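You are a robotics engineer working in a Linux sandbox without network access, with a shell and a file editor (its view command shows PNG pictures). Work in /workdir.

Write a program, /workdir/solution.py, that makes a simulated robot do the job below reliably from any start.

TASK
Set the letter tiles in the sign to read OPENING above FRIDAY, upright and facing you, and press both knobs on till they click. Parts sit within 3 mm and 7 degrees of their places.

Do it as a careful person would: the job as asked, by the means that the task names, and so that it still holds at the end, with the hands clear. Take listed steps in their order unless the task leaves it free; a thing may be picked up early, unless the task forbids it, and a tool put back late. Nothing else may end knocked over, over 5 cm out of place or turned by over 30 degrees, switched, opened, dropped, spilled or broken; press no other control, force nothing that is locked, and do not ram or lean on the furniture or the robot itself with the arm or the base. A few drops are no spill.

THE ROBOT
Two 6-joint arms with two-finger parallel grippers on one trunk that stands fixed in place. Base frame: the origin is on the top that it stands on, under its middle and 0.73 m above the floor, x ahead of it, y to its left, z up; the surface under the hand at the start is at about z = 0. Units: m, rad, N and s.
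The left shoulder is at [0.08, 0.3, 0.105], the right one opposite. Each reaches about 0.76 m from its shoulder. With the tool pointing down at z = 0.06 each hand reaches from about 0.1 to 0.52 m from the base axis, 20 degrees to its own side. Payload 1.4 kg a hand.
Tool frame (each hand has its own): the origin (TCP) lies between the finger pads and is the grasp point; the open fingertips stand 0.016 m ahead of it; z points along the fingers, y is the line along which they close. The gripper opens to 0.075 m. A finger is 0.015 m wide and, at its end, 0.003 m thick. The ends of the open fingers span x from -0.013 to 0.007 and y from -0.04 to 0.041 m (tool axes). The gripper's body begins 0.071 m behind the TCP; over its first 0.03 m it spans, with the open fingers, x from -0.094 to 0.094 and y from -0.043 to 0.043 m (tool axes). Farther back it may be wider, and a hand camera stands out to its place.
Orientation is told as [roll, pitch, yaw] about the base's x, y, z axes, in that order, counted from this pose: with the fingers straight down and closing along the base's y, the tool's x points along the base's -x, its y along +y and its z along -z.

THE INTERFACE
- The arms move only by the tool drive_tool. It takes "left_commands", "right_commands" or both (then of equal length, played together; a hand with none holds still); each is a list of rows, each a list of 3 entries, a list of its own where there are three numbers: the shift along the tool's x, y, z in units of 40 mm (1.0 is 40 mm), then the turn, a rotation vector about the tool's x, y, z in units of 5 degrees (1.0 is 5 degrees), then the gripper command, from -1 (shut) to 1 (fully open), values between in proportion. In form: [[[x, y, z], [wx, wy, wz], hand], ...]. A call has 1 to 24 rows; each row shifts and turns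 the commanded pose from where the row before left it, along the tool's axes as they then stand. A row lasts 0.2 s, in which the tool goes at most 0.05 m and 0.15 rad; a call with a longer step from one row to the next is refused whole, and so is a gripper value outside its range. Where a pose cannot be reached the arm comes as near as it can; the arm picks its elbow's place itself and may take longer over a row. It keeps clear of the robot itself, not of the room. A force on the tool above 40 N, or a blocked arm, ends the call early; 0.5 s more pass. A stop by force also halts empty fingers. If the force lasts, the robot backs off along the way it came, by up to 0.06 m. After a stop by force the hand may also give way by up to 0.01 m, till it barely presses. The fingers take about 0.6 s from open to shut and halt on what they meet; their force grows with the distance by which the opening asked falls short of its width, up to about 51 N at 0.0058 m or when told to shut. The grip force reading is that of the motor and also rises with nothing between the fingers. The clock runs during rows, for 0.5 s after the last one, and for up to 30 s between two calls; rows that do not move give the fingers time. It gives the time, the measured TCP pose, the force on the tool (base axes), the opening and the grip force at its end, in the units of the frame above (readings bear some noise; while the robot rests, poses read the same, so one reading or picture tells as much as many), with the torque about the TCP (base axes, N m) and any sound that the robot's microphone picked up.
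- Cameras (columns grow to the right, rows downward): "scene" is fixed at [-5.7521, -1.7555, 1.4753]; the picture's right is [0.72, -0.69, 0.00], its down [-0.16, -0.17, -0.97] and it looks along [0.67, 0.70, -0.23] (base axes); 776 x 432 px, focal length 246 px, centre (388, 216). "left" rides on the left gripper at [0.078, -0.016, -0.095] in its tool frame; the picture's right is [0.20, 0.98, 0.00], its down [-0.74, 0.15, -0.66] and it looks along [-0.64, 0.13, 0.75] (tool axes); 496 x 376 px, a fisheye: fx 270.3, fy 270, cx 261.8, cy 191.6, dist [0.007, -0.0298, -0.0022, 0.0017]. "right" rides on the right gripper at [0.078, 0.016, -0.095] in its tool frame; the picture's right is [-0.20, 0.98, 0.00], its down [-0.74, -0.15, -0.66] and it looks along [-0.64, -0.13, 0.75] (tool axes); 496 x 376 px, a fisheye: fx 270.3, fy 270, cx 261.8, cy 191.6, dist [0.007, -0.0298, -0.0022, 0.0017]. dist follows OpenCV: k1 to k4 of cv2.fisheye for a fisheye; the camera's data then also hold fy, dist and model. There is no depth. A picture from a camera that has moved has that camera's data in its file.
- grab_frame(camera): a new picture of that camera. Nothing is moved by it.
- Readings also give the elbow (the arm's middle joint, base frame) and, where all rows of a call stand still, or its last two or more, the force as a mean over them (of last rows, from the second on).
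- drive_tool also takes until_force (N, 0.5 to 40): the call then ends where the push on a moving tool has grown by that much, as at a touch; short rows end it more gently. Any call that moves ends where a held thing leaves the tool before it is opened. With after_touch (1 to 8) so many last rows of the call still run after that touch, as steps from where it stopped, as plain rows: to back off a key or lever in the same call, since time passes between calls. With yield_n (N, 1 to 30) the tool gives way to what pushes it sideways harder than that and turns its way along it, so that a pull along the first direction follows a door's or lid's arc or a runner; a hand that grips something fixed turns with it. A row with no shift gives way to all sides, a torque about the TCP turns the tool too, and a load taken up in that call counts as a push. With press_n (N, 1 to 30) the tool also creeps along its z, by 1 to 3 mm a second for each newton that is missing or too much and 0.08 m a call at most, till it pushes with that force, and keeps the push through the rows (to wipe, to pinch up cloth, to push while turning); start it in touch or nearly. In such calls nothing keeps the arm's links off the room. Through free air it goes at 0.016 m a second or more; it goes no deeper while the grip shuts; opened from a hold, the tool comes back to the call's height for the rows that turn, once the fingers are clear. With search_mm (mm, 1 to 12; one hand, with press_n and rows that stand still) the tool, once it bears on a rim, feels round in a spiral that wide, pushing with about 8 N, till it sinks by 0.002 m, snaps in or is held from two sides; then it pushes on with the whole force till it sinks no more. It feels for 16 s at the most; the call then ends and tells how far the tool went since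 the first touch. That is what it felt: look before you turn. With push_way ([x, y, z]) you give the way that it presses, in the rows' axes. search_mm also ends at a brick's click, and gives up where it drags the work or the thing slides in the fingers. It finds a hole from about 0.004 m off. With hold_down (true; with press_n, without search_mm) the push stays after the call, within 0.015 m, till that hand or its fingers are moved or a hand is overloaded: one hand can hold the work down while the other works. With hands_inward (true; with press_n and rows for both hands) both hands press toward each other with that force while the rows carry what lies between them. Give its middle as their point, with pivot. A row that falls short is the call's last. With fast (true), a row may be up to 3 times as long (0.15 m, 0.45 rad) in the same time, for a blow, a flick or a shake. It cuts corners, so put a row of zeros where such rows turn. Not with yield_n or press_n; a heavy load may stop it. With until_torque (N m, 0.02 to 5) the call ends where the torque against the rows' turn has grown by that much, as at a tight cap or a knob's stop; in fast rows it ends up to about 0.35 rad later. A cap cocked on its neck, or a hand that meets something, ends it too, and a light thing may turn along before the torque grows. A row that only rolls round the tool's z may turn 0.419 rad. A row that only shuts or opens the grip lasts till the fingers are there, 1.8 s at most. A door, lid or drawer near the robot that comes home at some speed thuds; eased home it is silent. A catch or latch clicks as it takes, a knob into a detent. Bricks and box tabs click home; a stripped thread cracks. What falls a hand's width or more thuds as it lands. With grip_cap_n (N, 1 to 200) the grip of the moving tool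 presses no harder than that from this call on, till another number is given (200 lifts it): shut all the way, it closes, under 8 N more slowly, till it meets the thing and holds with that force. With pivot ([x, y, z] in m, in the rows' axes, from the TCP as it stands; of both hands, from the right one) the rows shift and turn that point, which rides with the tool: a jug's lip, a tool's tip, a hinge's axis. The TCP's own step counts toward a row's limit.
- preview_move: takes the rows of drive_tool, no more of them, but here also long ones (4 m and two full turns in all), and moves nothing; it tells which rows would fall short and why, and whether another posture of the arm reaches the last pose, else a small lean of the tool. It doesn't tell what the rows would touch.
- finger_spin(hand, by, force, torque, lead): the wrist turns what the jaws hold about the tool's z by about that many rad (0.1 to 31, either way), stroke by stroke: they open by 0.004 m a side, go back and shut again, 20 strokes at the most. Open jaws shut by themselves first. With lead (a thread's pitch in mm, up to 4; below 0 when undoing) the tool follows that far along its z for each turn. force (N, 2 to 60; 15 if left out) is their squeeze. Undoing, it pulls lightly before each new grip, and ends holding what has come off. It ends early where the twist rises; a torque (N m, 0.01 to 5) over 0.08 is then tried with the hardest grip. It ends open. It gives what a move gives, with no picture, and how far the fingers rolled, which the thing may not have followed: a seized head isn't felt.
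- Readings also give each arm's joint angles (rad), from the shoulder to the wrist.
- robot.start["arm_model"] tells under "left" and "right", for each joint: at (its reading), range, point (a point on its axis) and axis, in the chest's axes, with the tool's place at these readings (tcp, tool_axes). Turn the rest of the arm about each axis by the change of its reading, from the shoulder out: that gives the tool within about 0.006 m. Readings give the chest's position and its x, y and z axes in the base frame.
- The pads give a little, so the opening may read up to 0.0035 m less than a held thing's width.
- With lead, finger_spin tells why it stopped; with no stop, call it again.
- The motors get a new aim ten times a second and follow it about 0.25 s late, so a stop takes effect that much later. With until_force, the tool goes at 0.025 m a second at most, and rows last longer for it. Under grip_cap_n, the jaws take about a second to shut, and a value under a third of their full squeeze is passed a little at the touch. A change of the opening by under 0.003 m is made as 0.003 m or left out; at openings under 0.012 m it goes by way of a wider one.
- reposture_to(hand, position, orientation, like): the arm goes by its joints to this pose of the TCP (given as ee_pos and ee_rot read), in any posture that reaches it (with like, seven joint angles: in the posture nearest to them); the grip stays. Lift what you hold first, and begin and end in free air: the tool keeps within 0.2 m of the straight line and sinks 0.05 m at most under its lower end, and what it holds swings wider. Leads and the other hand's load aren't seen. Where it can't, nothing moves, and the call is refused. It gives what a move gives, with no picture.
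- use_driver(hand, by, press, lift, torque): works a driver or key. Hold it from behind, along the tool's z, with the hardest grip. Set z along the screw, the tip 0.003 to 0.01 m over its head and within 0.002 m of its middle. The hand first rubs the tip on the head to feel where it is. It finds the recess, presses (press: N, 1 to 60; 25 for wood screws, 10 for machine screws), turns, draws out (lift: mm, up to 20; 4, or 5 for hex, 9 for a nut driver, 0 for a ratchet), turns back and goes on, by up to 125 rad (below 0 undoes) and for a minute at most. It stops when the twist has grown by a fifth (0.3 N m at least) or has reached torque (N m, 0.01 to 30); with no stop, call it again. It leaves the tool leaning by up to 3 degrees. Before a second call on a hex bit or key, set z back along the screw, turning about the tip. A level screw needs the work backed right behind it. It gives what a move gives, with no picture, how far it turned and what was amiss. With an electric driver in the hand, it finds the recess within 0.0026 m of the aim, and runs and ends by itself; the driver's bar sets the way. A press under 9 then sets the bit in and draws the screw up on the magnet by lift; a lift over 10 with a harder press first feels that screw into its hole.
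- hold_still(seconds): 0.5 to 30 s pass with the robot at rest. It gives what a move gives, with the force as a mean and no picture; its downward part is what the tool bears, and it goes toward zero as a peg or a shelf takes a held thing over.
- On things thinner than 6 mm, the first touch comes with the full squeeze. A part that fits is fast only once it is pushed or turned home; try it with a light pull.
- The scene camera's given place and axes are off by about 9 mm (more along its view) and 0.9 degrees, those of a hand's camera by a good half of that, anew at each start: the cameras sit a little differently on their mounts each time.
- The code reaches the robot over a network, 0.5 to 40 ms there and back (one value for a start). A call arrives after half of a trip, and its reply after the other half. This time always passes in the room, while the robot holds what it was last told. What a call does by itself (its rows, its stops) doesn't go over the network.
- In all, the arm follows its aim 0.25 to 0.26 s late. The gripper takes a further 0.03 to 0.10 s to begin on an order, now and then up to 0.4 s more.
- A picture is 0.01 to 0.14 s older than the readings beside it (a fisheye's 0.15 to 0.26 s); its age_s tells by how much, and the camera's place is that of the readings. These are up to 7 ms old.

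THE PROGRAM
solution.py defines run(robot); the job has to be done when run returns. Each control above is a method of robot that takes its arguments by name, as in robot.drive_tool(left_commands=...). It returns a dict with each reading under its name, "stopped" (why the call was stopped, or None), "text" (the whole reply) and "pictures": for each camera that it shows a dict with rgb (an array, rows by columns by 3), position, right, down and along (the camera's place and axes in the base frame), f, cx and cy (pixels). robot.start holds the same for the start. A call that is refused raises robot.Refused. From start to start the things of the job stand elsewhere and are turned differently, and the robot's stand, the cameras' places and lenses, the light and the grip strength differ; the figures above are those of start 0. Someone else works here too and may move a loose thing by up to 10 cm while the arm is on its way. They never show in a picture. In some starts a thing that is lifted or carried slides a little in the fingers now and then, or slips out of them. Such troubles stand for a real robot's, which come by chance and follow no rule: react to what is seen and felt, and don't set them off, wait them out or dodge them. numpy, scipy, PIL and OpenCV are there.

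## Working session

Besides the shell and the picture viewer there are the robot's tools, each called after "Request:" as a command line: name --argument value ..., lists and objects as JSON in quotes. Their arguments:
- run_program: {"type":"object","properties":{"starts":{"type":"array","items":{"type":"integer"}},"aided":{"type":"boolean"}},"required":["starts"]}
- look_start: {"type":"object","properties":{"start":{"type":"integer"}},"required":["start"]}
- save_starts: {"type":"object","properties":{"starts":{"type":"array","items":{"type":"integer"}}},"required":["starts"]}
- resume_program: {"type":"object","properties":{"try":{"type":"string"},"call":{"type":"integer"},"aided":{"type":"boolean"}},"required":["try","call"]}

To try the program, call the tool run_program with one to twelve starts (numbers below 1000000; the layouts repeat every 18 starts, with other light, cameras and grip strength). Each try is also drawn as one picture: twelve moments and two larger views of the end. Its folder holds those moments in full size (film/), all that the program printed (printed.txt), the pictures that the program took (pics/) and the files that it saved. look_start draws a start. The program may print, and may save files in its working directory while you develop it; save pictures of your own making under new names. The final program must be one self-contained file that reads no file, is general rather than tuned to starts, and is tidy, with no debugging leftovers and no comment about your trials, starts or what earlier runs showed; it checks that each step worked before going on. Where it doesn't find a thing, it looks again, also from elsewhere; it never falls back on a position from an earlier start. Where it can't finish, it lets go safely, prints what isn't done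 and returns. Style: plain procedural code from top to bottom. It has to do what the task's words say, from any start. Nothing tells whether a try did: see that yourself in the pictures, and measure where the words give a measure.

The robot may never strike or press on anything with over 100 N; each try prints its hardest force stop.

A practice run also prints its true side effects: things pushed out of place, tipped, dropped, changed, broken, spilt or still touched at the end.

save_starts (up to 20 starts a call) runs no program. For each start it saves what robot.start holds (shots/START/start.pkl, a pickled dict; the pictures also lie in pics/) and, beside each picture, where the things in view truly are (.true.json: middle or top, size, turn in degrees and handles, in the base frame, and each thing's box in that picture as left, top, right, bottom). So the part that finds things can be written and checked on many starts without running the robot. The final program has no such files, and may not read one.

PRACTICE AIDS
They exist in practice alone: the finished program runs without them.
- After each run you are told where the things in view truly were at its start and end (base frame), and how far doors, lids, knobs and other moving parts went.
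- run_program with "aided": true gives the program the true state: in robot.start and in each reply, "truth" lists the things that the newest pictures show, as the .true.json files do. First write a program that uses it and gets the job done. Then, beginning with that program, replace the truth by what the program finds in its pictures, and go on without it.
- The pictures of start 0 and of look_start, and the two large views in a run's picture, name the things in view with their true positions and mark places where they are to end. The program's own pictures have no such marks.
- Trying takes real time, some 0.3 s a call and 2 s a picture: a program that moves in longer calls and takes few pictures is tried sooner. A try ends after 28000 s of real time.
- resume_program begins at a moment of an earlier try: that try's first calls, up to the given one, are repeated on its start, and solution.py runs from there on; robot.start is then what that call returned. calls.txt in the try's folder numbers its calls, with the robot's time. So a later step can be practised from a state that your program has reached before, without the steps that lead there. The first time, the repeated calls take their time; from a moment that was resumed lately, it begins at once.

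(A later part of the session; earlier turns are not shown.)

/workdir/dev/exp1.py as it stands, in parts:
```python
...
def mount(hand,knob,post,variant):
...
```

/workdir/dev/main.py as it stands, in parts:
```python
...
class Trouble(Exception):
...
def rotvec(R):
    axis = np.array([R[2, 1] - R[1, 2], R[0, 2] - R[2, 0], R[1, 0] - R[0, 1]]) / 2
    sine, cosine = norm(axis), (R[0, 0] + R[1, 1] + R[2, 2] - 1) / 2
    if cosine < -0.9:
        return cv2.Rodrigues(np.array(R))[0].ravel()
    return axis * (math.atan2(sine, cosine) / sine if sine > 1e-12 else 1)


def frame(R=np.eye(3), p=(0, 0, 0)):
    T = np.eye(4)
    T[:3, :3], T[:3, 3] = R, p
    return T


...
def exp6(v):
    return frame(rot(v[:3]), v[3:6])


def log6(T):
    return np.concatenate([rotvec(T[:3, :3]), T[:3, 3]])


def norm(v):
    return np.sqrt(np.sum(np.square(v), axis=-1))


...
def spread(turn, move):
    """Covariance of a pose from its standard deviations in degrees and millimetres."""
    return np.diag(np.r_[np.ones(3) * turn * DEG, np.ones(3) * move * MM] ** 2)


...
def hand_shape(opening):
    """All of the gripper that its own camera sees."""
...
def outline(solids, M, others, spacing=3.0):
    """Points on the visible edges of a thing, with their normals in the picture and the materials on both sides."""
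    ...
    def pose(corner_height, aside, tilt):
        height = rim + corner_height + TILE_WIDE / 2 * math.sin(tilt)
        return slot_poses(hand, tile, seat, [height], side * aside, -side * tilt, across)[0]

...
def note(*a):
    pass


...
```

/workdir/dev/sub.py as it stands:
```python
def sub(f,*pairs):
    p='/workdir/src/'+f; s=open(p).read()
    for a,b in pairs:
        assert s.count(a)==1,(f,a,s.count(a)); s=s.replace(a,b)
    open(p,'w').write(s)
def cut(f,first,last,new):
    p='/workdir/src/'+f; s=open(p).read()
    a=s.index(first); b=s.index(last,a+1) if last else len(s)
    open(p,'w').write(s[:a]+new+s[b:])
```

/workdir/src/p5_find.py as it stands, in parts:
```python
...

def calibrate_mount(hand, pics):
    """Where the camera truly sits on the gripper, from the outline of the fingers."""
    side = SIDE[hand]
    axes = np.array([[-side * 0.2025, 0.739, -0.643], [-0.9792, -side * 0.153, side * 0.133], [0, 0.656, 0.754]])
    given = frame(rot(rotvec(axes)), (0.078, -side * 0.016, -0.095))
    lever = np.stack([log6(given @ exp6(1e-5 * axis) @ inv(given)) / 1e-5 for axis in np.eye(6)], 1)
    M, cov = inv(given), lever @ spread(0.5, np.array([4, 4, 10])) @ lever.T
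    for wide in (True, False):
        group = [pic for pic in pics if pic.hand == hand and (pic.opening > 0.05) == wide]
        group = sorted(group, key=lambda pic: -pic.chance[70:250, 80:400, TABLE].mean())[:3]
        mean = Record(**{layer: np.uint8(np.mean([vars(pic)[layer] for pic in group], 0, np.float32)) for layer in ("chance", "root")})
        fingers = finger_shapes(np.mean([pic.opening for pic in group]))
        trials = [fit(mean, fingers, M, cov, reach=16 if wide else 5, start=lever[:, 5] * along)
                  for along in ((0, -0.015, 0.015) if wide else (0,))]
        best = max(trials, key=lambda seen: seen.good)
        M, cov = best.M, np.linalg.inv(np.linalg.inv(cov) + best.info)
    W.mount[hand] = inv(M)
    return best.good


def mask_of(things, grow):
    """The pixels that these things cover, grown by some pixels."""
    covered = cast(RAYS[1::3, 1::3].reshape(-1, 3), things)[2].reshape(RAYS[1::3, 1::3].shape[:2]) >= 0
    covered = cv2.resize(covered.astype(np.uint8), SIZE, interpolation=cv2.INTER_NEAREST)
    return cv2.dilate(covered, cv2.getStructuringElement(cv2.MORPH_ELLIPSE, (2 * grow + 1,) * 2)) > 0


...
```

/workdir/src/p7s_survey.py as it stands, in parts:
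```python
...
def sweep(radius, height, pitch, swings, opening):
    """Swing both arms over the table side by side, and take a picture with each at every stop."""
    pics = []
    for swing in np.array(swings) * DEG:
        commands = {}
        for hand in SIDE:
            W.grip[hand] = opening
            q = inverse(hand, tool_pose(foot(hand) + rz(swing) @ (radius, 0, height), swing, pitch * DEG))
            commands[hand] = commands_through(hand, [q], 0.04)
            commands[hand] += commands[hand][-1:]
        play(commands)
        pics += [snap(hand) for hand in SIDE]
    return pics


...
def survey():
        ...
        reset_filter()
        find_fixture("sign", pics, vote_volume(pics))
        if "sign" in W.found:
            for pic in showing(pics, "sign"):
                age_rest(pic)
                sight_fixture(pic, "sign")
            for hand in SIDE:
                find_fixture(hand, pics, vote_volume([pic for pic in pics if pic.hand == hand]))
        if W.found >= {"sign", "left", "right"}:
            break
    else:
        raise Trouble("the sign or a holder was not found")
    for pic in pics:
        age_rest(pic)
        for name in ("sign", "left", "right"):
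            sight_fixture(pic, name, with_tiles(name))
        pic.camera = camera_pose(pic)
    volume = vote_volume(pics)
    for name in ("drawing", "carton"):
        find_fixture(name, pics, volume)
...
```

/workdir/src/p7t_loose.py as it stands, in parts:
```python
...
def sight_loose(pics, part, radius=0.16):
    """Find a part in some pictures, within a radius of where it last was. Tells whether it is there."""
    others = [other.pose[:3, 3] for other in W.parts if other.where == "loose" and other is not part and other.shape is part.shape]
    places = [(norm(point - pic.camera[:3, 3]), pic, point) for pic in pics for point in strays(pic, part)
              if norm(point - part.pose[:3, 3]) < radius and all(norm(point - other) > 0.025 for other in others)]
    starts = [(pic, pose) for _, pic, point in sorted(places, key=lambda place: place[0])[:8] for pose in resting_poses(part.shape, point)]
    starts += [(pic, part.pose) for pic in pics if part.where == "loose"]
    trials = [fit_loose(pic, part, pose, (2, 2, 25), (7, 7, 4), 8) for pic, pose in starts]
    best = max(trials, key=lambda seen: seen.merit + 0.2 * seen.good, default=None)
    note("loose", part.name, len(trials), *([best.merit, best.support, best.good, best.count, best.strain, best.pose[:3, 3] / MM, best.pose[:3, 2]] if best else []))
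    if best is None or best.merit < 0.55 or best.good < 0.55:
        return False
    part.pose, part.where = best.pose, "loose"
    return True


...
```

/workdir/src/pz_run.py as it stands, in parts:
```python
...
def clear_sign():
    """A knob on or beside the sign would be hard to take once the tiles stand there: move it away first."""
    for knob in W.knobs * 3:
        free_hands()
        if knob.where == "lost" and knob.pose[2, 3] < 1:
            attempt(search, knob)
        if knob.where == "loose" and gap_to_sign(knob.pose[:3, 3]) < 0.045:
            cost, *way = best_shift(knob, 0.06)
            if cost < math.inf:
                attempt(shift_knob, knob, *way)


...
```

```bash
cd /workdir/dev; python3 - <<'EOF'
from sub import *
cut('p5_find.py','def calibrate_mount','def mask_of','''def calibrate_mount(hand, pics):
    """Find where the camera truly sits on the gripper, from the fingers' outline. Tells whether that fits well."""
    side = SIDE[hand]
    axes = np.array([[-side * 0.2025, 0.739, -0.643], [-0.9792, -side * 0.153, side * 0.133], [0, 0.656, 0.754]])
    given = frame(rot(rotvec(axes)), (0.078, -side * 0.016, -0.095))
    lever = np.stack([log6(given @ exp6(1e-5 * axis) @ inv(given)) / 1e-5 for axis in np.eye(6)], 1)
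    M, cov = inv(given), lever @ spread(0.5, np.array([4, 4, 10])) @ lever.T
    for wide in (True, False):
        group = [pic for pic in pics if pic.hand == hand and (pic.opening > 0.05) == wide]
        steady = Record(chance=np.zeros_like(group[0].chance), root=np.uint8(np.mean([pic.root for pic in group], 0, np.float32)))
        steady.chance[..., DARK] = np.sort([pic.chance[..., DARK] for pic in group], 0)[len(group) // 4]
        steady.chance[..., TABLE] = 255 - steady.chance[..., DARK]
        gripper, change = hand_shape(np.mean([pic.opening for pic in group])), np.zeros(6)
        for reach in (24, 16, 8) if wide else (5,):
            seen = fit(steady, gripper[:4], M, cov, [(gripper[4:], M @ exp6(change))], reach, change)
            change = seen.change
        M, cov = seen.M, np.linalg.inv(np.linalg.inv(cov) + seen.info)
    W.mount[hand] = inv(M)
    note("mount", hand, seen.good)
    return seen.good > 0.8


''')
sub('p7s_survey.py',('''        for hand in SIDE:
            calibrate_mount(hand, pics)
''','''        mounts_fit = [calibrate_mount(hand, pics) for hand in SIDE]
'''),('''        if W.found >= {"sign", "left", "right"}:
            break
    else:
        raise''','''        if W.found >= {"sign", "left", "right"} and all(mounts_fit):
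            break
    if not W.found >= {"sign", "left", "right"}:
        raise'''))
sub('p7t_loose.py',('''    if best is None or best.merit < 0.55 or best.good < 0.55:
        return False
''','''    unmoved = best and part.where == "loose" and norm(best.pose[:3, 3] - part.pose[:3, 3]) < 6 * MM
    if best is None or min(best.merit, best.good) < (0.38 if unmoved else 0.55):
        return False
'''))
sub('pz_run.py',('W.knobs * 3','W.knobs * 5'))
EOF
cd ..; for s in 145 136 130 132 137 139 140 141 144; do echo == $s; grep -E "trying anew|blocked|REPLY|wedged|Not done|straight" runs/020_start$s/log.txt | cut -c1-170; grep -c "PRINT tile" runs/020_start$s/log.txt;  done
```

```text
== 145
  79   blocked 16.49 0.00
 206   blocked 16.10 0.00
 466 PRINT tile D: straight in sign 2.4 with the left hand
 483 REPLY None [('right hand out of reach, approached as far as the arm can', "row 1 (row 1: the arm would meet the robot's body; short by 0.012 m and 0.035 rad)")]
 483 PRINT the right arm was stopped: right hand out of reach, approached as far as the arm can: row 1 (row 1: the arm would meet the robot's body; short by 0.012 m and 0
 514 REPLY None [('left hand out of reach, approached as far as the arm can', "row 1 (row 1: the arm would meet the robot's body; short by 0.01 m and 0.017 rad)")]
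 514 PRINT the left arm was stopped: left hand out of reach, approached as far as the arm can: row 1 (row 1: the arm would meet the robot's body; short by 0.01 m and 0.01
 565 REPLY None [('heard', 'snap')]
 622 REPLY None [('heard', 'snap')]
21
== 136
 137   blocked 16.51 0.00
 282   blocked 14.56 0.00
 286   blocked 14.06 0.00
 291   blocked 14.61 0.00
 499 REPLY None [('right hand out of reach, approached as far as the arm can', "row 1 (row 1: the arm would meet the robot's body; short by 0.011 m and 0.052 rad)")]
 499 PRINT the right arm was stopped: right hand out of reach, approached as far as the arm can: row 1 (row 1: the arm would meet the robot's body; short by 0.011 m and 0
 531 REPLY None [('heard', 'snap')]
 550 REPLY None [('right hand out of reach, approached as far as the arm can', "row 3 (row 3: the arm would meet the robot's body; short by 0.004 m and 0.035 rad)")]
 550 PRINT the right arm was stopped: right hand out of reach, approached as far as the arm can: row 3 (row 3: the arm would meet the robot's body; short by 0.004 m and 0
 606 REPLY None [('heard', 'snap')]
20
== 130
 102   blocked 13.27 0.00
 213   blocked 21.93 4.23
 221 REPLY None [('right hand out of reach, approached as far as the arm can', "row 1 (row 1: the arm can't take that pose from this posture; short by 0.0 m and 0.052 rad
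 267   blocked 16.93 0.00
 273   blocked 14.04 0.00
 280   blocked 13.24 0.00
 285   blocked 16.71 0.00
 393   blocked 13.47 0.00
 419   blocked 14.64 0.00
 480 REPLY None [('heard', 'snap')]
 492 REPLY None [('right hand out of reach, approached as far as the arm can', "row 1 (row 1: the arm would meet the robot's body; short by 0.003 m and 0.0 rad)")]
 492 PRINT the right arm was stopped: right hand out of reach, approached as far as the arm can: row 1 (row 1: the arm would meet the robot's body; short by 0.003 m and 0
 549 REPLY None [('heard', 'snap')]
16
== 132
 114   blocked 17.50 0.00
 279   blocked 14.84 0.00
 455 REPLY None [('heard', 'snap')]
 512 REPLY None [('heard', 'snap')]
17
== 137
  73   blocked 15.09 0.00
  77   blocked 15.12 0.00
 403 REPLY None [('heard', 'snap')]
 459 REPLY None [('heard', 'snap')]
14
== 139
 119   blocked 17.30 0.00
 212 PRINT the fingers do not pass down over tile I; trying anew
 221 PRINT the fingers do not pass down over tile I; trying anew
 226 PRINT the fingers do not pass down over tile I; trying anew
 230 PRINT the right fixture is not seen where it was; trying anew
 456 REPLY None [('heard', 'snap')]
 462 PRINT the second knob is not where it was; trying anew
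 496 REPLY None [('heard', 'snap')]
19
== 140
 195   blocked 16.55 0.00
 199   blocked 16.75 0.00
 382 REPLY None [('heard', 'snap')]
 437 REPLY None [('heard', 'snap')]
13
== 141
  58   blocked 14.71 0.00
 304   blocked 16.44 0.00
 413 REPLY None [('heard', 'snap')]
 446 REPLY None [('left hand out of reach, approached as far as the arm can', "row 1 (row 1: the arm would meet the robot's body; short by 0.005 m and 0.035 rad)")]
 446 PRINT the left arm was stopped: left hand out of reach, approached as far as the arm can: row 1 (row 1: the arm would meet the robot's body; short by 0.005 m and 0.0
 499 REPLY None [('heard', 'snap')]
15
== 144
 158   blocked 17.72 0.02
 174 PRINT the fingers do not pass down over tile I; trying anew
 372 REPLY None [('heard', 'snap')]
 406 REPLY None [('right hand out of reach, approached as far as the arm can', "row 1 (row 1: the arm would meet the robot's body; short by 0.01 m and 0.035 rad)")]
 406 PRINT the right arm was stopped: right hand out of reach, approached as far as the arm can: row 1 (row 1: the arm would meet the robot's body; short by 0.01 m and 0.
 459 REPLY None [('heard', 'snap')]
14
```

```bash
cd /workdir; cat src/p8_plan.py src/p9_tiles.py
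```

```text
# ---------------------------------------------------------------- planning the tiles' ways

PICK_OPENING = 25 * MM
GRIPS = [(way, lean) for way in (1, -1) for lean in (0, 10, 20, 30, 40)]


def make_seats():
    W.seats = [Record(fixture=name, place=np.array(slot) * MM, wall=wall * MM, name=f"{name} {r + 1}.{i + 1}")
               for name, rows, wall in [("sign", SIGN_ROWS, SIGN_WALL)] + [(h, HOLDER_ROWS[h], HOLDER_WALL) for h in SIDE]
               for r, row in enumerate(rows) for i, slot in enumerate(row)]
    for seat, letter in zip(W.seats, "".join(WORDS) + " " * 14):
        seat.letter = letter
    W.posts = [Record(fixture="sign", place=np.array(top) * MM + COLLAR_END * UP, name=f"the {side} post")
               for top, side in zip(POSTS, SIDE)]


def occupant(seat):
    return next((part for part in W.parts if part.where == "seated" and part.seat is seat), None)


def neighbours(seat):
    return [part for part in W.parts if part.where == "seated" and part.seat.fixture == seat.fixture
            and 0 < norm(part.seat.place - seat.place) < 0.056]


def face_grip(way, lean):
    """The tool in a tile's frame, gripping its faces near the top and heading to its left (1) or right (-1)."""
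    depth, lean = 25 * MM, lean * DEG
    aside = depth * (math.tan(lean) - math.tan(43 * DEG - lean)) / 2
    return tool_pose((0, way * aside, TILE_TALL - depth), way * math.pi / 2, lean) @ shift(0, 0, -0.016)


def seat_column(hand, S, grip, heights, slack=2 * DEG):
    return column(hand, S @ grip, S[:3, 3], S[:3, 1], heights, slack)


def tilt_between(A, B):
    return norm(rotvec(A[:3, :3].T @ B[:3, :3]))


def access_cost(hand, seat, grip):
    """How awkward it is to hold a tile in this slot by this grip, with all other slots filled; inf if it can't be."""
    key = (hand, seat.name, grip)
    if key not in W.costs:
        W.costs[key] = math.inf
        S, G = seat_pose(seat), face_grip(*grip)
        poses = seat_column(hand, S, G, [0, seat.wall + 0.008, 0.045, 0.078], 3 * DEG)
        tilts = [tilt_between(S @ G, T) / DEG for T in poses]
        if len(poses) >= 3 and tilts[0] < (1 if seat.fixture == "sign" else 7) and tilts[1] < (3 if seat.fixture == "sign" else 11):
            tiles = [part for part in W.parts if part.shape is TILE and part.where == "seated"]
            others = [part_block(Record(shape=TILE), seat_pose(other)) for other in W.seats if other is not seat]
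            room, balls = obstacles(hand, tiles, others), hand_balls(hand, PICK_OPENING)
            clear = min(arm_gap(room, hand, joints_for(hand, T), balls) for T in poses)
            if clear > 3 * MM:
                slack = spare(joints_for(hand, poses[1])) / DEG
                W.costs[key] = (0.03 * tilts[1] + 0.004 * tilts[-1] + 0.3 * (4 - len(poses)) + 0.02 * max(0, 10 - slack) + 0.05 * max(0, 7 - clear / MM)
                                + 0.00015 * (grip[1] - 12) ** 2)
    return W.costs[key]


def best_hop(source, target):
    """The cheapest way to carry a tile from one slot to another: cost, hand and grip."""
    return min(((1 + access_cost(hand, source, grip) + access_cost(hand, target, grip), hand, grip)
                for hand in SIDE for grip in GRIPS), key=lambda hop: hop[0])


def best_way(source, target, free):
    """The cheapest chain of slots from source to target over free ones: cost and the slots after the source."""
    ways, waiting = [(0.0, [source])], [seat for seat in free if seat is not target] + [target]
    while True:
        trials = [(cost + hop_cost(way[-1], seat), way + [seat]) for cost, way in ways for seat in waiting]
        cost, way = min(trials, key=lambda trial: trial[0])
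        if cost == math.inf or way[-1] is target:
            return cost, way[1:]
        ways.append((cost, way))
        waiting = [seat for seat in waiting if seat is not way[-1]]


def hop_cost(source, target):
    key = (source.name, target.name)
    if key not in W.costs:
        W.costs[key] = best_hop(source, target)[0]
    return W.costs[key]


def is_done(tile):
    return tile.where == "seated" and tile.seat.letter == tile.letter


def pairing(tiles, free):
    """The cheapest way for each tile to a free slot of its letter."""
    targets = [seat for seat in free if seat.fixture == "sign"]
    ways = [[best_way(tile.seat, seat, free) if seat.letter == tile.letter else (math.inf, []) for seat in targets]
            for tile in tiles]
    costs = np.array([[min(cost, 20) for cost, _ in row] for row in ways]).reshape(len(tiles), len(targets))
    return [(costs[i, j], tiles[i], ways[i][j][1]) for i, j in zip(*linear_sum_assignment(costs))]


def next_hop():
    """The tile to carry next and its next slot: the one whose move leaves the cheapest rest."""
    tiles = [part for part in W.parts if part.shape is TILE and part.letter and part.where == "seated" and not is_done(part)]
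    free = [seat for seat in W.seats if not occupant(seat)]
    best = (math.inf, None, None)
    for cost, tile, way in pairing(tiles, free):
        if cost < 20:
            rest = pairing([other for other in tiles if other is not tile], [s for s in free if s is not way[-1]] + [tile.seat])
            urge = 30 * (tile.seat.fixture == "sign") + 0.05 * cost + 0.05 * (way[-1].place[0] > 0)
            urge += best_hop(([tile.seat] + way)[-2], way[-1])[2][0] * way[-1].place[1]
            best = min(best, (cost + sum(trial[0] for trial in rest) - urge, tile, way[0]), key=lambda trial: trial[0])
    return best[1:]


# ---------------------------------------------------------------- carrying tiles

GRIP_SLACK = np.array([3 * DEG, 3 * DEG, 3 * DEG, 2 * MM, 1 * MM, 1.5 * MM])
SLOT_SLACK = np.array([1.3 * DEG, 2 * DEG, 1.2 * DEG, 0.5 * MM, 1.3 * MM, 1.3 * MM])

# A tile enters its slot with one corner first. The ways that are tried in turn: which corner (1 is the handier one),
# the tilt in degrees, and in millimetres how far from the slot's end the corner enters and how far off its middle line.
ENTRIES = [(1, 6, 4.5, 0), (1, 8, 7, 0), (1, 6, 4.5, 0.9), (1, 6, 4.5, -0.9), (-1, 6, 4.5, 0), (1, 10, 4, 0), (-1, 8, 7, 0)]


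def lose(part):
    part.pose = tool_now(part.where) @ part.pose
    part.where = "lost"


def rise_heights(first, last):
    return np.linspace(first, last, 2 + int(abs(last - first) / 0.018))


def look_at(hand, name):
    """Look, and make sure that a fixture is seen; one that isn't may have been pushed."""
    pic = look(hand)
    if not sees(pic, name):
        loosen(name, 5)
        pic = look(hand)
    if not sees(pic, name):
        W.doubted.add(name)
        raise Trouble(f"the {name} fixture is not seen where it was")
    return pic


def loosen(name, doubt=1):
    """A holder that was touched may have shifted a little."""
    at = FIXTURE_AT[name]
    W.cov[at, at] += (doubt * np.diag([1 * MM, 1 * MM, 0.4 * DEG])) ** 2 * (0.1 if name == "sign" else 1)


def clamped(pose):
    """A tile's pose in the tool, laid flat between the fingers."""
    normal = pose[:3, 0]
    R = rot(np.cross(normal, (0, math.copysign(1, normal[1]), 0))) @ pose[:3, :3]
    return frame(R, pose[:3, 3] * (1, 0, 1))


def grip_tile(hand, tile, grip):
    """Grip a tile in its slot by its faces."""
    def grip_poses(heights):
        S = seat_pose(seat) @ shift(carry(tile.pose, (0, 0, 0.05))[0] * 0.5, tile.pose[1, 3], 0)
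        poses = seat_column(hand, S, face_grip(*grip), heights)
        if not poses:
            raise Trouble(f"the {hand} arm does not reach {tile.name}")
        return poses

    def offset(height):
        return carry(inv(seat_pose(seat)), tool_now(hand)[:3, 3]) - carry(inv(seat_pose(seat)), grip_poses([height])[0][:3, 3])

    seat = tile.seat
    park(OTHER[hand])
    W.grip[hand] = PICK_OPENING
    travel(hand, joints_or_trouble(hand, grip_poses(rise_heights(0, 0.045))[-1]))
    seen = sight_seated(look_at(hand, seat.fixture), tile)
    note("pick", hand, tile.name, offset(0.045) / MM, seen.good, seen.support, log6(tile.pose)[:3] / DEG)
    if abs(offset(0.045)[0]) > 6 * MM:
        follow(hand, grip_poses([0.04]))
        sight_seated(look_at(hand, seat.fixture), tile)
    follow(hand, grip_poses(rise_heights(0, 0.032))[::-1], free=False)
    seen = sight_seated(look(hand), tile)
    if offset(0)[2] > 12 * MM:
        raise Trouble(f"the fingers do not pass down over {tile.name}")
    for _ in range(3):
        note("pick", hand, tile.name, offset(0) / MM, seen.good, seen.support)
        if (np.abs(offset(0)) < np.array([2, 3.5, 3]) * MM).all():
            break
        nudge(hand, np.eye(4), grip_poses([0])[0], GRIP_SLACK)
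    set_grip(hand, SHUT)
    if not 5 * MM < W.opening[hand] < 12 * MM:
        set_grip(hand, PICK_OPENING)
        W.doubted.add(seat.fixture)
        raise Trouble(f"{tile.name} is not gripped")
    tile.pose = tile.gripped = clamped(inv(tool_now(hand)) @ seat_pose(seat) @ shift(0, tile.pose[1, 3], 0) @ aslant(tile.slant))
    tile.where = hand
    look(hand)
    loosen(seat.fixture)


def slot_poses(hand, tile, seat, heights, aside=0.0, tilt=0.0, across=0.0):
    """The tool's poses for holding a tile at some heights over the floor of a slot."""
    poses = seat_column(hand, seat_pose(seat) @ frame(rx(tilt), (across, aside, 0)), inv(tile.pose), heights)
    if not poses:
        raise Trouble(f"the {hand} arm does not reach slot {seat.name}")
    return poses


def slot_offset(hand, tile, seat):
    """How the tile in the hand is turned and shifted from its place in a slot."""
    return log6(inv(seat_pose(seat)) @ tool_now(hand) @ tile.pose)


def handier_corner(hand, tile, seat):
    """Whether a tile had better enter with its left (1) or its right (-1) corner first; its top leans that way."""
    def cost(side):
        S = seat_pose(seat) @ frame(rx(-side * 6 * DEG), (0, -side * 3 * MM, 0))
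        poses = seat_column(hand, S, inv(tile.pose), [seat.wall + 0.006])
        if not poses:
            return math.inf
        beside = any(side * (other.seat.place[1] - seat.place[1]) > 0 for other in neighbours(seat))
        clear = gap(obstacles(hand), poses[0], hand_balls(hand, TILE_THICK))
        return 5 * beside + tilt_between(poses[0], S @ inv(tile.pose)) / DEG + max(0, 5 - clear / MM) + 0.5 * side * tile.pose[0, 1]
    return min((1, -1), key=cost)


def enter_slot(hand, tile, seat, rim, side, tilt, inside, across):
    """Dip one corner of the tile into the slot, slide it to the slot's end and go down. Tells whether the aim was true."""
    def pose(corner_height, aside, tilt):
        height = rim + corner_height + TILE_WIDE / 2 * math.sin(tilt)
        return slot_poses(hand, tile, seat, [height], side * aside, -side * tilt, across)[0]

    def miss():
        off = log6(inv(pose(3.5 * MM, 1.2 * MM - inside, tilt) @ tile.pose) @ tool_now(hand) @ tile.pose)
        return np.array([abs(off[3]) + abs(off[2]) * TILE_WIDE / 2, abs(off[4]), abs(off[5]), abs(off[0])])

    for _ in range(4):
        note("  hover", miss() / (MM, MM, MM, DEG), slot_offset(hand, tile, seat) / ([DEG] * 3 + [MM] * 3))
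        if (miss() < (1.1 * MM, 2 * MM, 3 * MM, 2 * DEG)).all():
            break
        nudge(hand, tile.pose, pose(3.5 * MM, 1.2 * MM - inside, tilt) @ tile.pose, SLOT_SLACK)
    dip = correction(hand, tile.pose, pose(-4.5 * MM, 1.2 * MM - inside, tilt) @ tile.pose, SLOT_SLACK)
    slide = [joints_or_trouble(hand, T) for T in (pose(-5.5 * MM, 4 * MM, tilt), pose(-9 * MM, 2.5 * MM, tilt / 2))]
    move(hand, [dip] + slide, 0.006, False)
    off = slot_offset(hand, tile, seat)
    note("  entered", off[3:] / MM, off[:3] / DEG, W.reply[hand + "_wrist_force"])
    return abs(off[3] - across) + abs(off[2]) * TILE_WIDE / 2 < 1.1 * MM


def push_home(hand, tile, seat):
    """Set a tile that is in its slot upright, and push it down to the floor."""
    for depth in (1 * MM, 4 * MM):
        off = slot_offset(hand, tile, seat)
        if off[5] > 2.5 * MM or abs(off[0]) > 3 * DEG:
            nudge(hand, tile.pose, slot_poses(hand, tile, seat, [-depth])[0] @ tile.pose, SLOT_SLACK, False)
            note("  pushed", slot_offset(hand, tile, seat) / ([DEG] * 3 + [MM] * 3), W.reply[hand + "_wrist_force"])


def leave_tile(hand, tile, seat):
    """Let go of a tile in its slot, rise from it and see how it stands."""
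    grip = inv(tile.pose)
    tile.where, tile.seat, tile.pose, tile.slant, tile.wedged = "seated", seat, np.eye(4), 0.0, False
    set_grip(hand, PICK_OPENING - 2 * MM, 2)
    loosen(seat.fixture)
    follow(hand, seat_column(hand, seat_pose(seat), grip, rise_heights(0.012, 0.045)))
    seen = sight_seated(look(hand), tile, 2)
    note("left", tile.name, log6(tile.pose)[3:] / MM, log6(tile.pose)[:3] / DEG, seen.good)
    if seen.good < 0.6 or tile.pose[2, 3] > 4 * MM:
        W.doubted.add(seat.fixture)


def seat_tile(hand, tile, seat):
    """Set the tile in the hand down in a slot, and let go."""
    def height():
        return slot_offset(hand, tile, seat)[5]

    def check():
        pic = look_at(hand, seat.fixture)
        off = slot_offset(hand, tile, seat)
        note("seat", hand, tile.name, seat.name, off[3:] / MM, off[:3] / DEG, pic.held.good, pic.fits[seat.fixture].good, *pic.note)

    beside = [np.sign(seat.place[1] - other.seat.place[1]) for other in neighbours(seat)]
    aside = 3 * MM * sum(beside)
    travel(hand, joints_or_trouble(hand, slot_poses(hand, tile, seat, rise_heights(0, 0.088), aside)[-1]))
    check()
    if beside and height() > TILE_TALL - 4 * MM:
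        for wander in (0, 3 * MM, -3 * MM):
            if height() < TILE_TALL + 3 * MM or abs(slot_offset(hand, tile, seat)[4] - aside - wander) > 3 * MM:
                follow(hand, slot_poses(hand, tile, seat, [0.073], aside + wander))
            follow(hand, slot_poses(hand, tile, seat, [0.055], aside + wander), free=False)
            if height() < TILE_TALL - 5 * MM:
                break
            check()
        else:
            raise Trouble(f"{tile.name} does not pass its neighbours")
    handy, higher, tried = handier_corner(hand, tile, seat), 0.0, 0
    path = slot_poses(hand, tile, seat, rise_heights(seat.wall + 0.016, max(seat.wall + 0.017, height() - 0.012)), aside / 2)[::-1]
    for _ in range(12):
        corner, tilt, inside, across = ENTRIES[int(tried) % len(ENTRIES)] * np.array([handy, DEG, MM, MM])
        rim = seat.wall + higher
        follow(hand, path + slot_poses(hand, tile, seat, [rim + 0.007], corner * (1.2 * MM - inside), -corner * tilt, across))
        check()
        path = []
        tried += 1 if enter_slot(hand, tile, seat, rim, corner, tilt, inside, across) else 0.5
        if height() < rim - 2.5 * MM:
            push_home(hand, tile, seat)
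        look(hand)
        if height() < higher + 0.42 * seat.wall:
            break
        higher = max(higher, min(height() - seat.wall - 2.5 * MM, 8 * MM))
        note("  blocked", height() / MM, higher / MM)
        path = slot_poses(hand, tile, seat, [rim + 0.004], slot_offset(hand, tile, seat)[4])
    else:
        raise Trouble(f"{tile.name} does not go into slot {seat.name}")
    leave_tile(hand, tile, seat)


def spare_seats(hand, tile):
    """Free slots that the hand can set its tile in as it now holds it: the tile's own first, then those of the holders."""
    ranked, room, balls = [], obstacles(hand), hand_balls(hand, PICK_OPENING)
    for seat in W.seats:
        S = seat_pose(seat)
        poses = seat_column(hand, S, inv(tile.pose), [0, seat.wall + 0.008, 0.045, 0.078])
        if not occupant(seat) and len(poses) == 4:
            clear = min(arm_gap(room, hand, joints_for(hand, T), balls) for T in poses)
            lean = tilt_between(poses[1], S @ inv(tile.pose)) / DEG
            if clear > 2 * MM and lean < 9:
                ranked.append((0.1 * lean + 0.3 * len(neighbours(seat)) + (seat.fixture == "sign") + 2 * W.misses.count(seat.name), seat))
    return [seat for _, seat in sorted(ranked, key=lambda trial: trial[0])]


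def carry_tile(tile, seat):
    """Carry a tile from its slot to another; if it doesn't go in there, set it in any other slot."""
    _, hand, grip = best_hop(tile.seat, seat)
    print(f"{tile.name}: from {tile.seat.name} to {seat.name} with the {hand} hand")
    keys = [(hand, place.name, grip) for place in (tile.seat, seat)]
    try:
        grip_tile(hand, tile, grip)
        follow(hand, slot_poses(hand, tile, tile.seat, rise_heights(0.012, 0.09)))
    except Trouble as trouble:
        recover(hand, trouble, keys[0])
    for failures in range(5):
        if tile.where != hand:
            return
        try:
            seat_tile(hand, tile, seat)
        except Trouble as trouble:
            recover(hand, trouble, None if failures else keys[1])
            W.misses.append(seat.name)
            if tile.where == hand and (failures or "reach" in str(trouble) or "go into" in str(trouble)):
                seat = (spare_seats(hand, tile) + [seat])[0]


def straighten(tile):
    """Grip a tile that is wedged in its slot, ease it up a little and push it home."""
    _, hand, grip = best_hop(tile.seat, tile.seat)
    print(f"{tile.name}: straight in {tile.seat.name} with the {hand} hand")
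    grip_tile(hand, tile, grip)
    follow(hand, slot_poses(hand, tile, tile.seat, [0.004]), 0.005, False)
    push_home(hand, tile, tile.seat)
    leave_tile(hand, tile, tile.seat)


def recover(hand, trouble, key=None):
    """Get clear after a step that failed, and make the way in which it was tried less likely to be chosen again."""
    print(f"{trouble}; trying anew")
    if key:
        W.costs[key] += 0.5
        W.costs = {key: cost for key, cost in W.costs.items() if len(key) != 2}
    try:
        withdraw(hand)
    except Trouble as further:
        print(further)
    if held(hand):
        look(hand)


def note(*a):
    pass
```

```bash
cd /workdir; awk '$1>=203 && $1<=250' runs/020_start139/log.txt | cut -c1-190; echo; awk '$1>=166 && $1<=186' runs/020_start144/log.txt | cut -c1-190
```

```text
 203    move [0.16 -0.20 0.49 -0.39 0.58 0.32] [0.6 0.5 0.8 -1.2 1.4 1.0] [3.7 0.1 1.0 -0.4 3.1 3.8]
 203   entered [0.3 -0.8 8.7] [3.6 0.2 0.1] [0.40 -0.20 0.30]
 204    move [0.09 0.35 -0.19 0.00 -0.25 -0.02] [0.7 1.0 0.2 -1.0 1.2 0.9] [3.5 3.1 0.0 0.0 3.1 3.3]
 204   pushed [0.3 2.1 0.4 -0.4 -1.6 -0.2] [-1.8 -0.3 2.3]
 207    move [-0.29 -0.51 0.51 -0.39 0.16 -0.34] [0.3 -1.2 -0.7 0.5 -0.6 0.4] [0.0 -0.1 -3.7 3.8 -0.0 0.0]
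 208 left tile Y [-0.32 0.05 0.87] [-0.29 0.98 -0.41] 0.86
 208 PRINT tile I: from right 1.4 to sign 1.5 with the right hand
 209    move [0.0 0.6 -2.3 1.2 -0.1 -0.3] [-0.3 2.4 -3.4 0.8 0.7 -0.8] [-20.0 58.7 -59.7 -3.3 13.8 -15.3]
 210 pick right tile I [-2.9 2.5 -3.4] 0.91 0.37 [0.04 0.39 -0.78]
 211    move [-0.5 3.1 -3.0 4.5 0.1 -0.4] [0.1 5.2 -4.6 6.4 0.9 0.3] [0.4 3.5 -3.2 1.5 1.0 0.2]
 212 PRINT the fingers do not pass down over tile I; trying anew
 213    move [-0.3 2.8 1.6 0.5 -0.5 -0.0] [0.29 0.84 0.05 0.63 0.42 0.31] [0.0 -1.2 -0.8 0.0 0.0 -0.0]
 213 PRINT tile I: from right 1.4 to sign 1.5 with the right hand
 214    move [-0.5 -2.1 1.7 2.7 0.3 -0.3] [0.1 -0.0 0.7 4.9 1.2 0.4] [2.0 10.0 -4.6 5.8 8.2 0.7]
 216 pick right tile I [21.8 1.5 -9.2] 0.73 0.27 [0.1 6.6 -2.2]
 217    move [0.19 -0.32 0.11 -0.85 0.07 0.04] [-0.2 -1.1 0.4 -0.5 -0.6 -0.5] [-1.3 -6.5 11.0 -2.7 -0.6 -3.1]
 220    move [-0.3 4.2 -1.5 2.8 -0.9 -0.6] [0.2 5.4 -2.3 5.0 0.2 0.1] [0.3 3.3 -2.8 1.4 0.9 0.2]
 221 PRINT the fingers do not pass down over tile I; trying anew
 222    move [0.1 0.9 1.3 -1.9 -0.2 -0.2] [0.5 -0.1 0.7 1.4 0.8 -0.0] [0.1 -1.0 -1.3 0.2 0.2 -0.0]
 222 PRINT tile I: from right 1.4 to sign 1.5 with the right hand
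 223    move [-0.05 -0.97 0.17 0.34 -0.25 -0.00] [-0.36 0.21 0.44 0.19 -0.88 -0.56] [-5.3 2.0 6.7 -0.2 -16.2 -2.7]
 224 pick right tile I [-3.3 0.4 -7.2] 0.92 0.30 [0.1 11.8 -0.5]
 225    move [0.2 4.4 -2.5 0.1 0.1 -0.2] [0.6 5.2 -3.0 2.1 0.9 0.4] [0.4 2.8 -1.8 0.9 1.0 0.2]
 226 PRINT the fingers do not pass down over tile I; trying anew
 227    move [-0.1 0.9 -1.8 -1.0 -0.5 -0.1] [0.4 0.2 -2.3 1.7 0.4 0.3] [0.0 -1.1 -1.1 0.2 0.0 -0.0]
 227 PRINT tile I: from right 1.4 to sign 1.5 with the right hand
 228    move [0.1 2.5 -3.9 3.2 -0.0 -0.0] [0.5 3.2 -4.8 5.3 0.9 0.6] [3.0 11.6 -12.3 4.9 9.3 1.0]
 230 PRINT the right fixture is not seen where it was; trying anew
 231    move [0.0 1.0 -2.2 2.3 -0.2 -0.3] [0.5 2.4 -3.6 5.4 0.7 0.4] [0.1 0.3 -3.7 1.4 0.1 -0.0]
 232    move [0.2 -0.7 0.1 -1.3 -0.3 -0.2] [-0.2 -1.1 0.4 -0.6 -1.0 -0.7] [-7.3 -33.9 66.3 -33.3 -42.9 -90.4]
 233 inspected right [1.00 1.00 1.00 1.00 1.00 1.00 0.95] [1.00 1.00 1.00 1.00 1.00 1.00 0.95] [0.00 0.00 0.78 0.64 0.99 0.00 0.00]
 233 PRINT tile I: from right 1.4 to sign 1.5 with the right hand
 234    move [-0.0 -0.3 0.1 -1.6 -0.2 0.1] [0.4 1.5 -1.7 1.1 0.6 0.7] [3.4 34.4 -56.7 32.5 30.0 87.6]
 235 pick right tile I [-6.8 1.7 -3.5] 0.95 0.37 [0.02 0.08 0.27]
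 236    move [-0.02 -0.59 -0.62 -0.49 0.07 -0.09] [0.4 -1.3 -0.3 -0.7 -0.6 0.6] [0.1 -0.7 2.1 -2.9 -0.1 0.6]
 238    move [0.09 -0.05 -0.59 0.20 -0.22 -0.06] [0.5 -1.0 -0.6 -0.3 0.6 0.6] [-0.0 -5.0 13.5 -8.5 -0.0 -0.0]
 239 pick right tile I [-1.2 -0.4 -3.3] 0.39 0.18
 240    move [0.00 0.14 -0.37 0.31 -0.06 0.04] [0.53 -0.88 -0.95 0.03 -0.76 0.66] [0.00 -0.38 0.00 0.00 -0.26 0.83]
 240 pick right tile I [-0.05 -0.01 -0.41] 0.39 0.18
 243    move [0.4 -0.1 0.5 -1.9 -0.1 0.0] [-0.1 -1.2 -1.2 0.9 -0.8 -0.5] [-0.5 -1.3 -1.0 0.4 -1.1 -0.1]
 244    move [0.2 -0.5 0.6 -1.7 0.1 -0.2] [0.7 -1.1 0.8 -0.6 1.0 0.4] [59.7 -51.6 64.8 4.9 12.7 49.6]
 245 seat right tile I sign 1.5 [-4.7 0.6 88.4] [-0.3 -10.7 -0.4] 0.96 0.83 1.00 1.38 0.18 0.37 0.36 0.24
 246    move [0.16 -0.61 0.23 0.60 0.09 -0.03] [-0.21 0.29 0.57 -0.61 -0.60 -0.61] [-1.9 6.3 1.1 -1.9 -2.3 -2.5]
 247    move [-0.14 -0.52 0.57 -0.24 0.12 -0.29] [0.4 0.4 0.9 -0.1 1.1 0.4] [3.6 2.1 0.7 0.8 5.2 4.6]
 248 seat right tile I sign 1.5 [2.0 -2.5 22.7] [-6.1 -0.2 0.0] 0.87 0.85 1.00 1.41 0.25 0.27 0.27 -0.16
 248   hover [2.1 0.6 1.8 0.1] [-6.1 -0.2 0.0 2.0 -2.5 22.7]
 249    move [-0.25 0.00 -0.12 0.00 0.00 -0.32] [0.2 0.4 0.8 -0.1 1.1 0.1] [0.00 0.00 0.44 0.00 0.00 0.00]
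 249   hover [0.5 1.1 0.4 0.3] [-6.3 0.2 0.0 -0.5 -2.3 20.5]
 250    move [-0.05 -0.34 -0.02 0.11 -0.85 -0.33] [-0.3 -1.2 0.5 -1.4 -1.5 -0.9] [-2.5 -1.6 2.2 -2.9 -2.4 -3.1]
 250   entered [1.7 -0.3 6.2] [-3.9 -0.2 -0.1] [1.5 0.2 1.4]

 166    move [0.14 0.37 -0.32 -0.63 0.17 0.13] [0.6 -0.9 -1.4 1.0 -0.5 -0.6] [0.0 -0.2 -3.5 3.7 0.0 0.0]
 167 left tile F [-0.01 0.04 -0.28] [-0.60 0.88 -0.01] 0.99
 167 PRINT tile I: from right 1.4 to sign 1.5 with the right hand
 169    move [-0.1 0.4 -0.6 2.6 -0.3 -0.0] [-0.5 1.6 -1.8 4.1 0.6 0.6] [-50.4 49.0 -45.5 1.9 9.8 53.3]
 170 pick right tile I [7.5 -2.9 1.7] 0.77 0.36 [-0.09 -0.33 -0.10]
 171    move [-0.0 -0.6 -0.0 1.1 -0.0 -0.4] [-0.5 1.0 0.2 3.7 0.5 0.3] [-0.0 0.2 1.1 1.2 0.1 0.1]
 173    move [-0.2 2.3 1.6 -1.7 -1.0 0.4] [0.4 0.7 1.9 -2.2 0.0 -0.3] [-0.0 -1.0 5.4 -4.4 -0.0 -0.0]
 174 PRINT the fingers do not pass down over tile I; trying anew
 175    move [-0.2 -0.1 0.4 2.0 0.4 -0.0] [0.3 -1.6 0.7 1.4 -0.4 -0.3] [-0.0 -4.7 4.7 -4.0 -0.1 -0.0]
 175 PRINT tile I: from right 1.4 to sign 1.5 with the right hand
 176    move [0.2 -0.8 1.4 0.4 0.1 0.3] [0.6 0.5 1.8 0.2 1.0 0.8] [2.8 2.2 5.7 -0.4 9.1 2.7]
 177 pick right tile I [5.1 -3.8 1.1] 0.96 0.46 [-0.0 -9.6 -0.6]
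 178    move [0.10 -0.16 -0.43 -0.34 0.11 -0.06] [0.6 -1.7 0.3 -0.4 1.0 0.6] [-0.0 -0.5 4.5 -4.0 -0.0 -0.0]
 179 pick right tile I [-5.4 -0.2 -3.9] 0.37 0.21
 180    move [-0.36 -0.25 0.00 -0.57 -0.07 -0.28] [0.4 -2.0 0.3 -0.9 -0.8 0.4] [0.0 -0.5 0.0 -1.2 -0.7 0.0]
 180 pick right tile I [-1.2 3.2 -1.8] 0.37 0.21
 183    move [0.3 0.3 0.6 3.6 -0.0 0.0] [-0.3 -1.5 -0.8 6.2 -0.7 -0.6] [-0.4 -1.3 -1.4 0.7 -0.7 -0.2]
 184    move [-0.0 -0.3 -0.1 -2.0 0.3 -0.1] [0.5 -1.2 0.6 0.5 1.3 0.5] [68.6 -42.5 52.9 3.8 5.7 42.6]
 185 seat right tile I sign 1.5 [-11.1 -0.0 86.6] [-0.8 -9.4 0.3] 0.88 0.91 0.75 1.61 0.14 0.34 0.34 0.09
 186    move [-0.01 0.11 -0.17 -0.82 0.15 -0.12] [-0.5 0.6 0.4 -1.0 -0.5 -0.7] [-1.4 2.8 0.5 -2.7 -1.2 -1.2]
```

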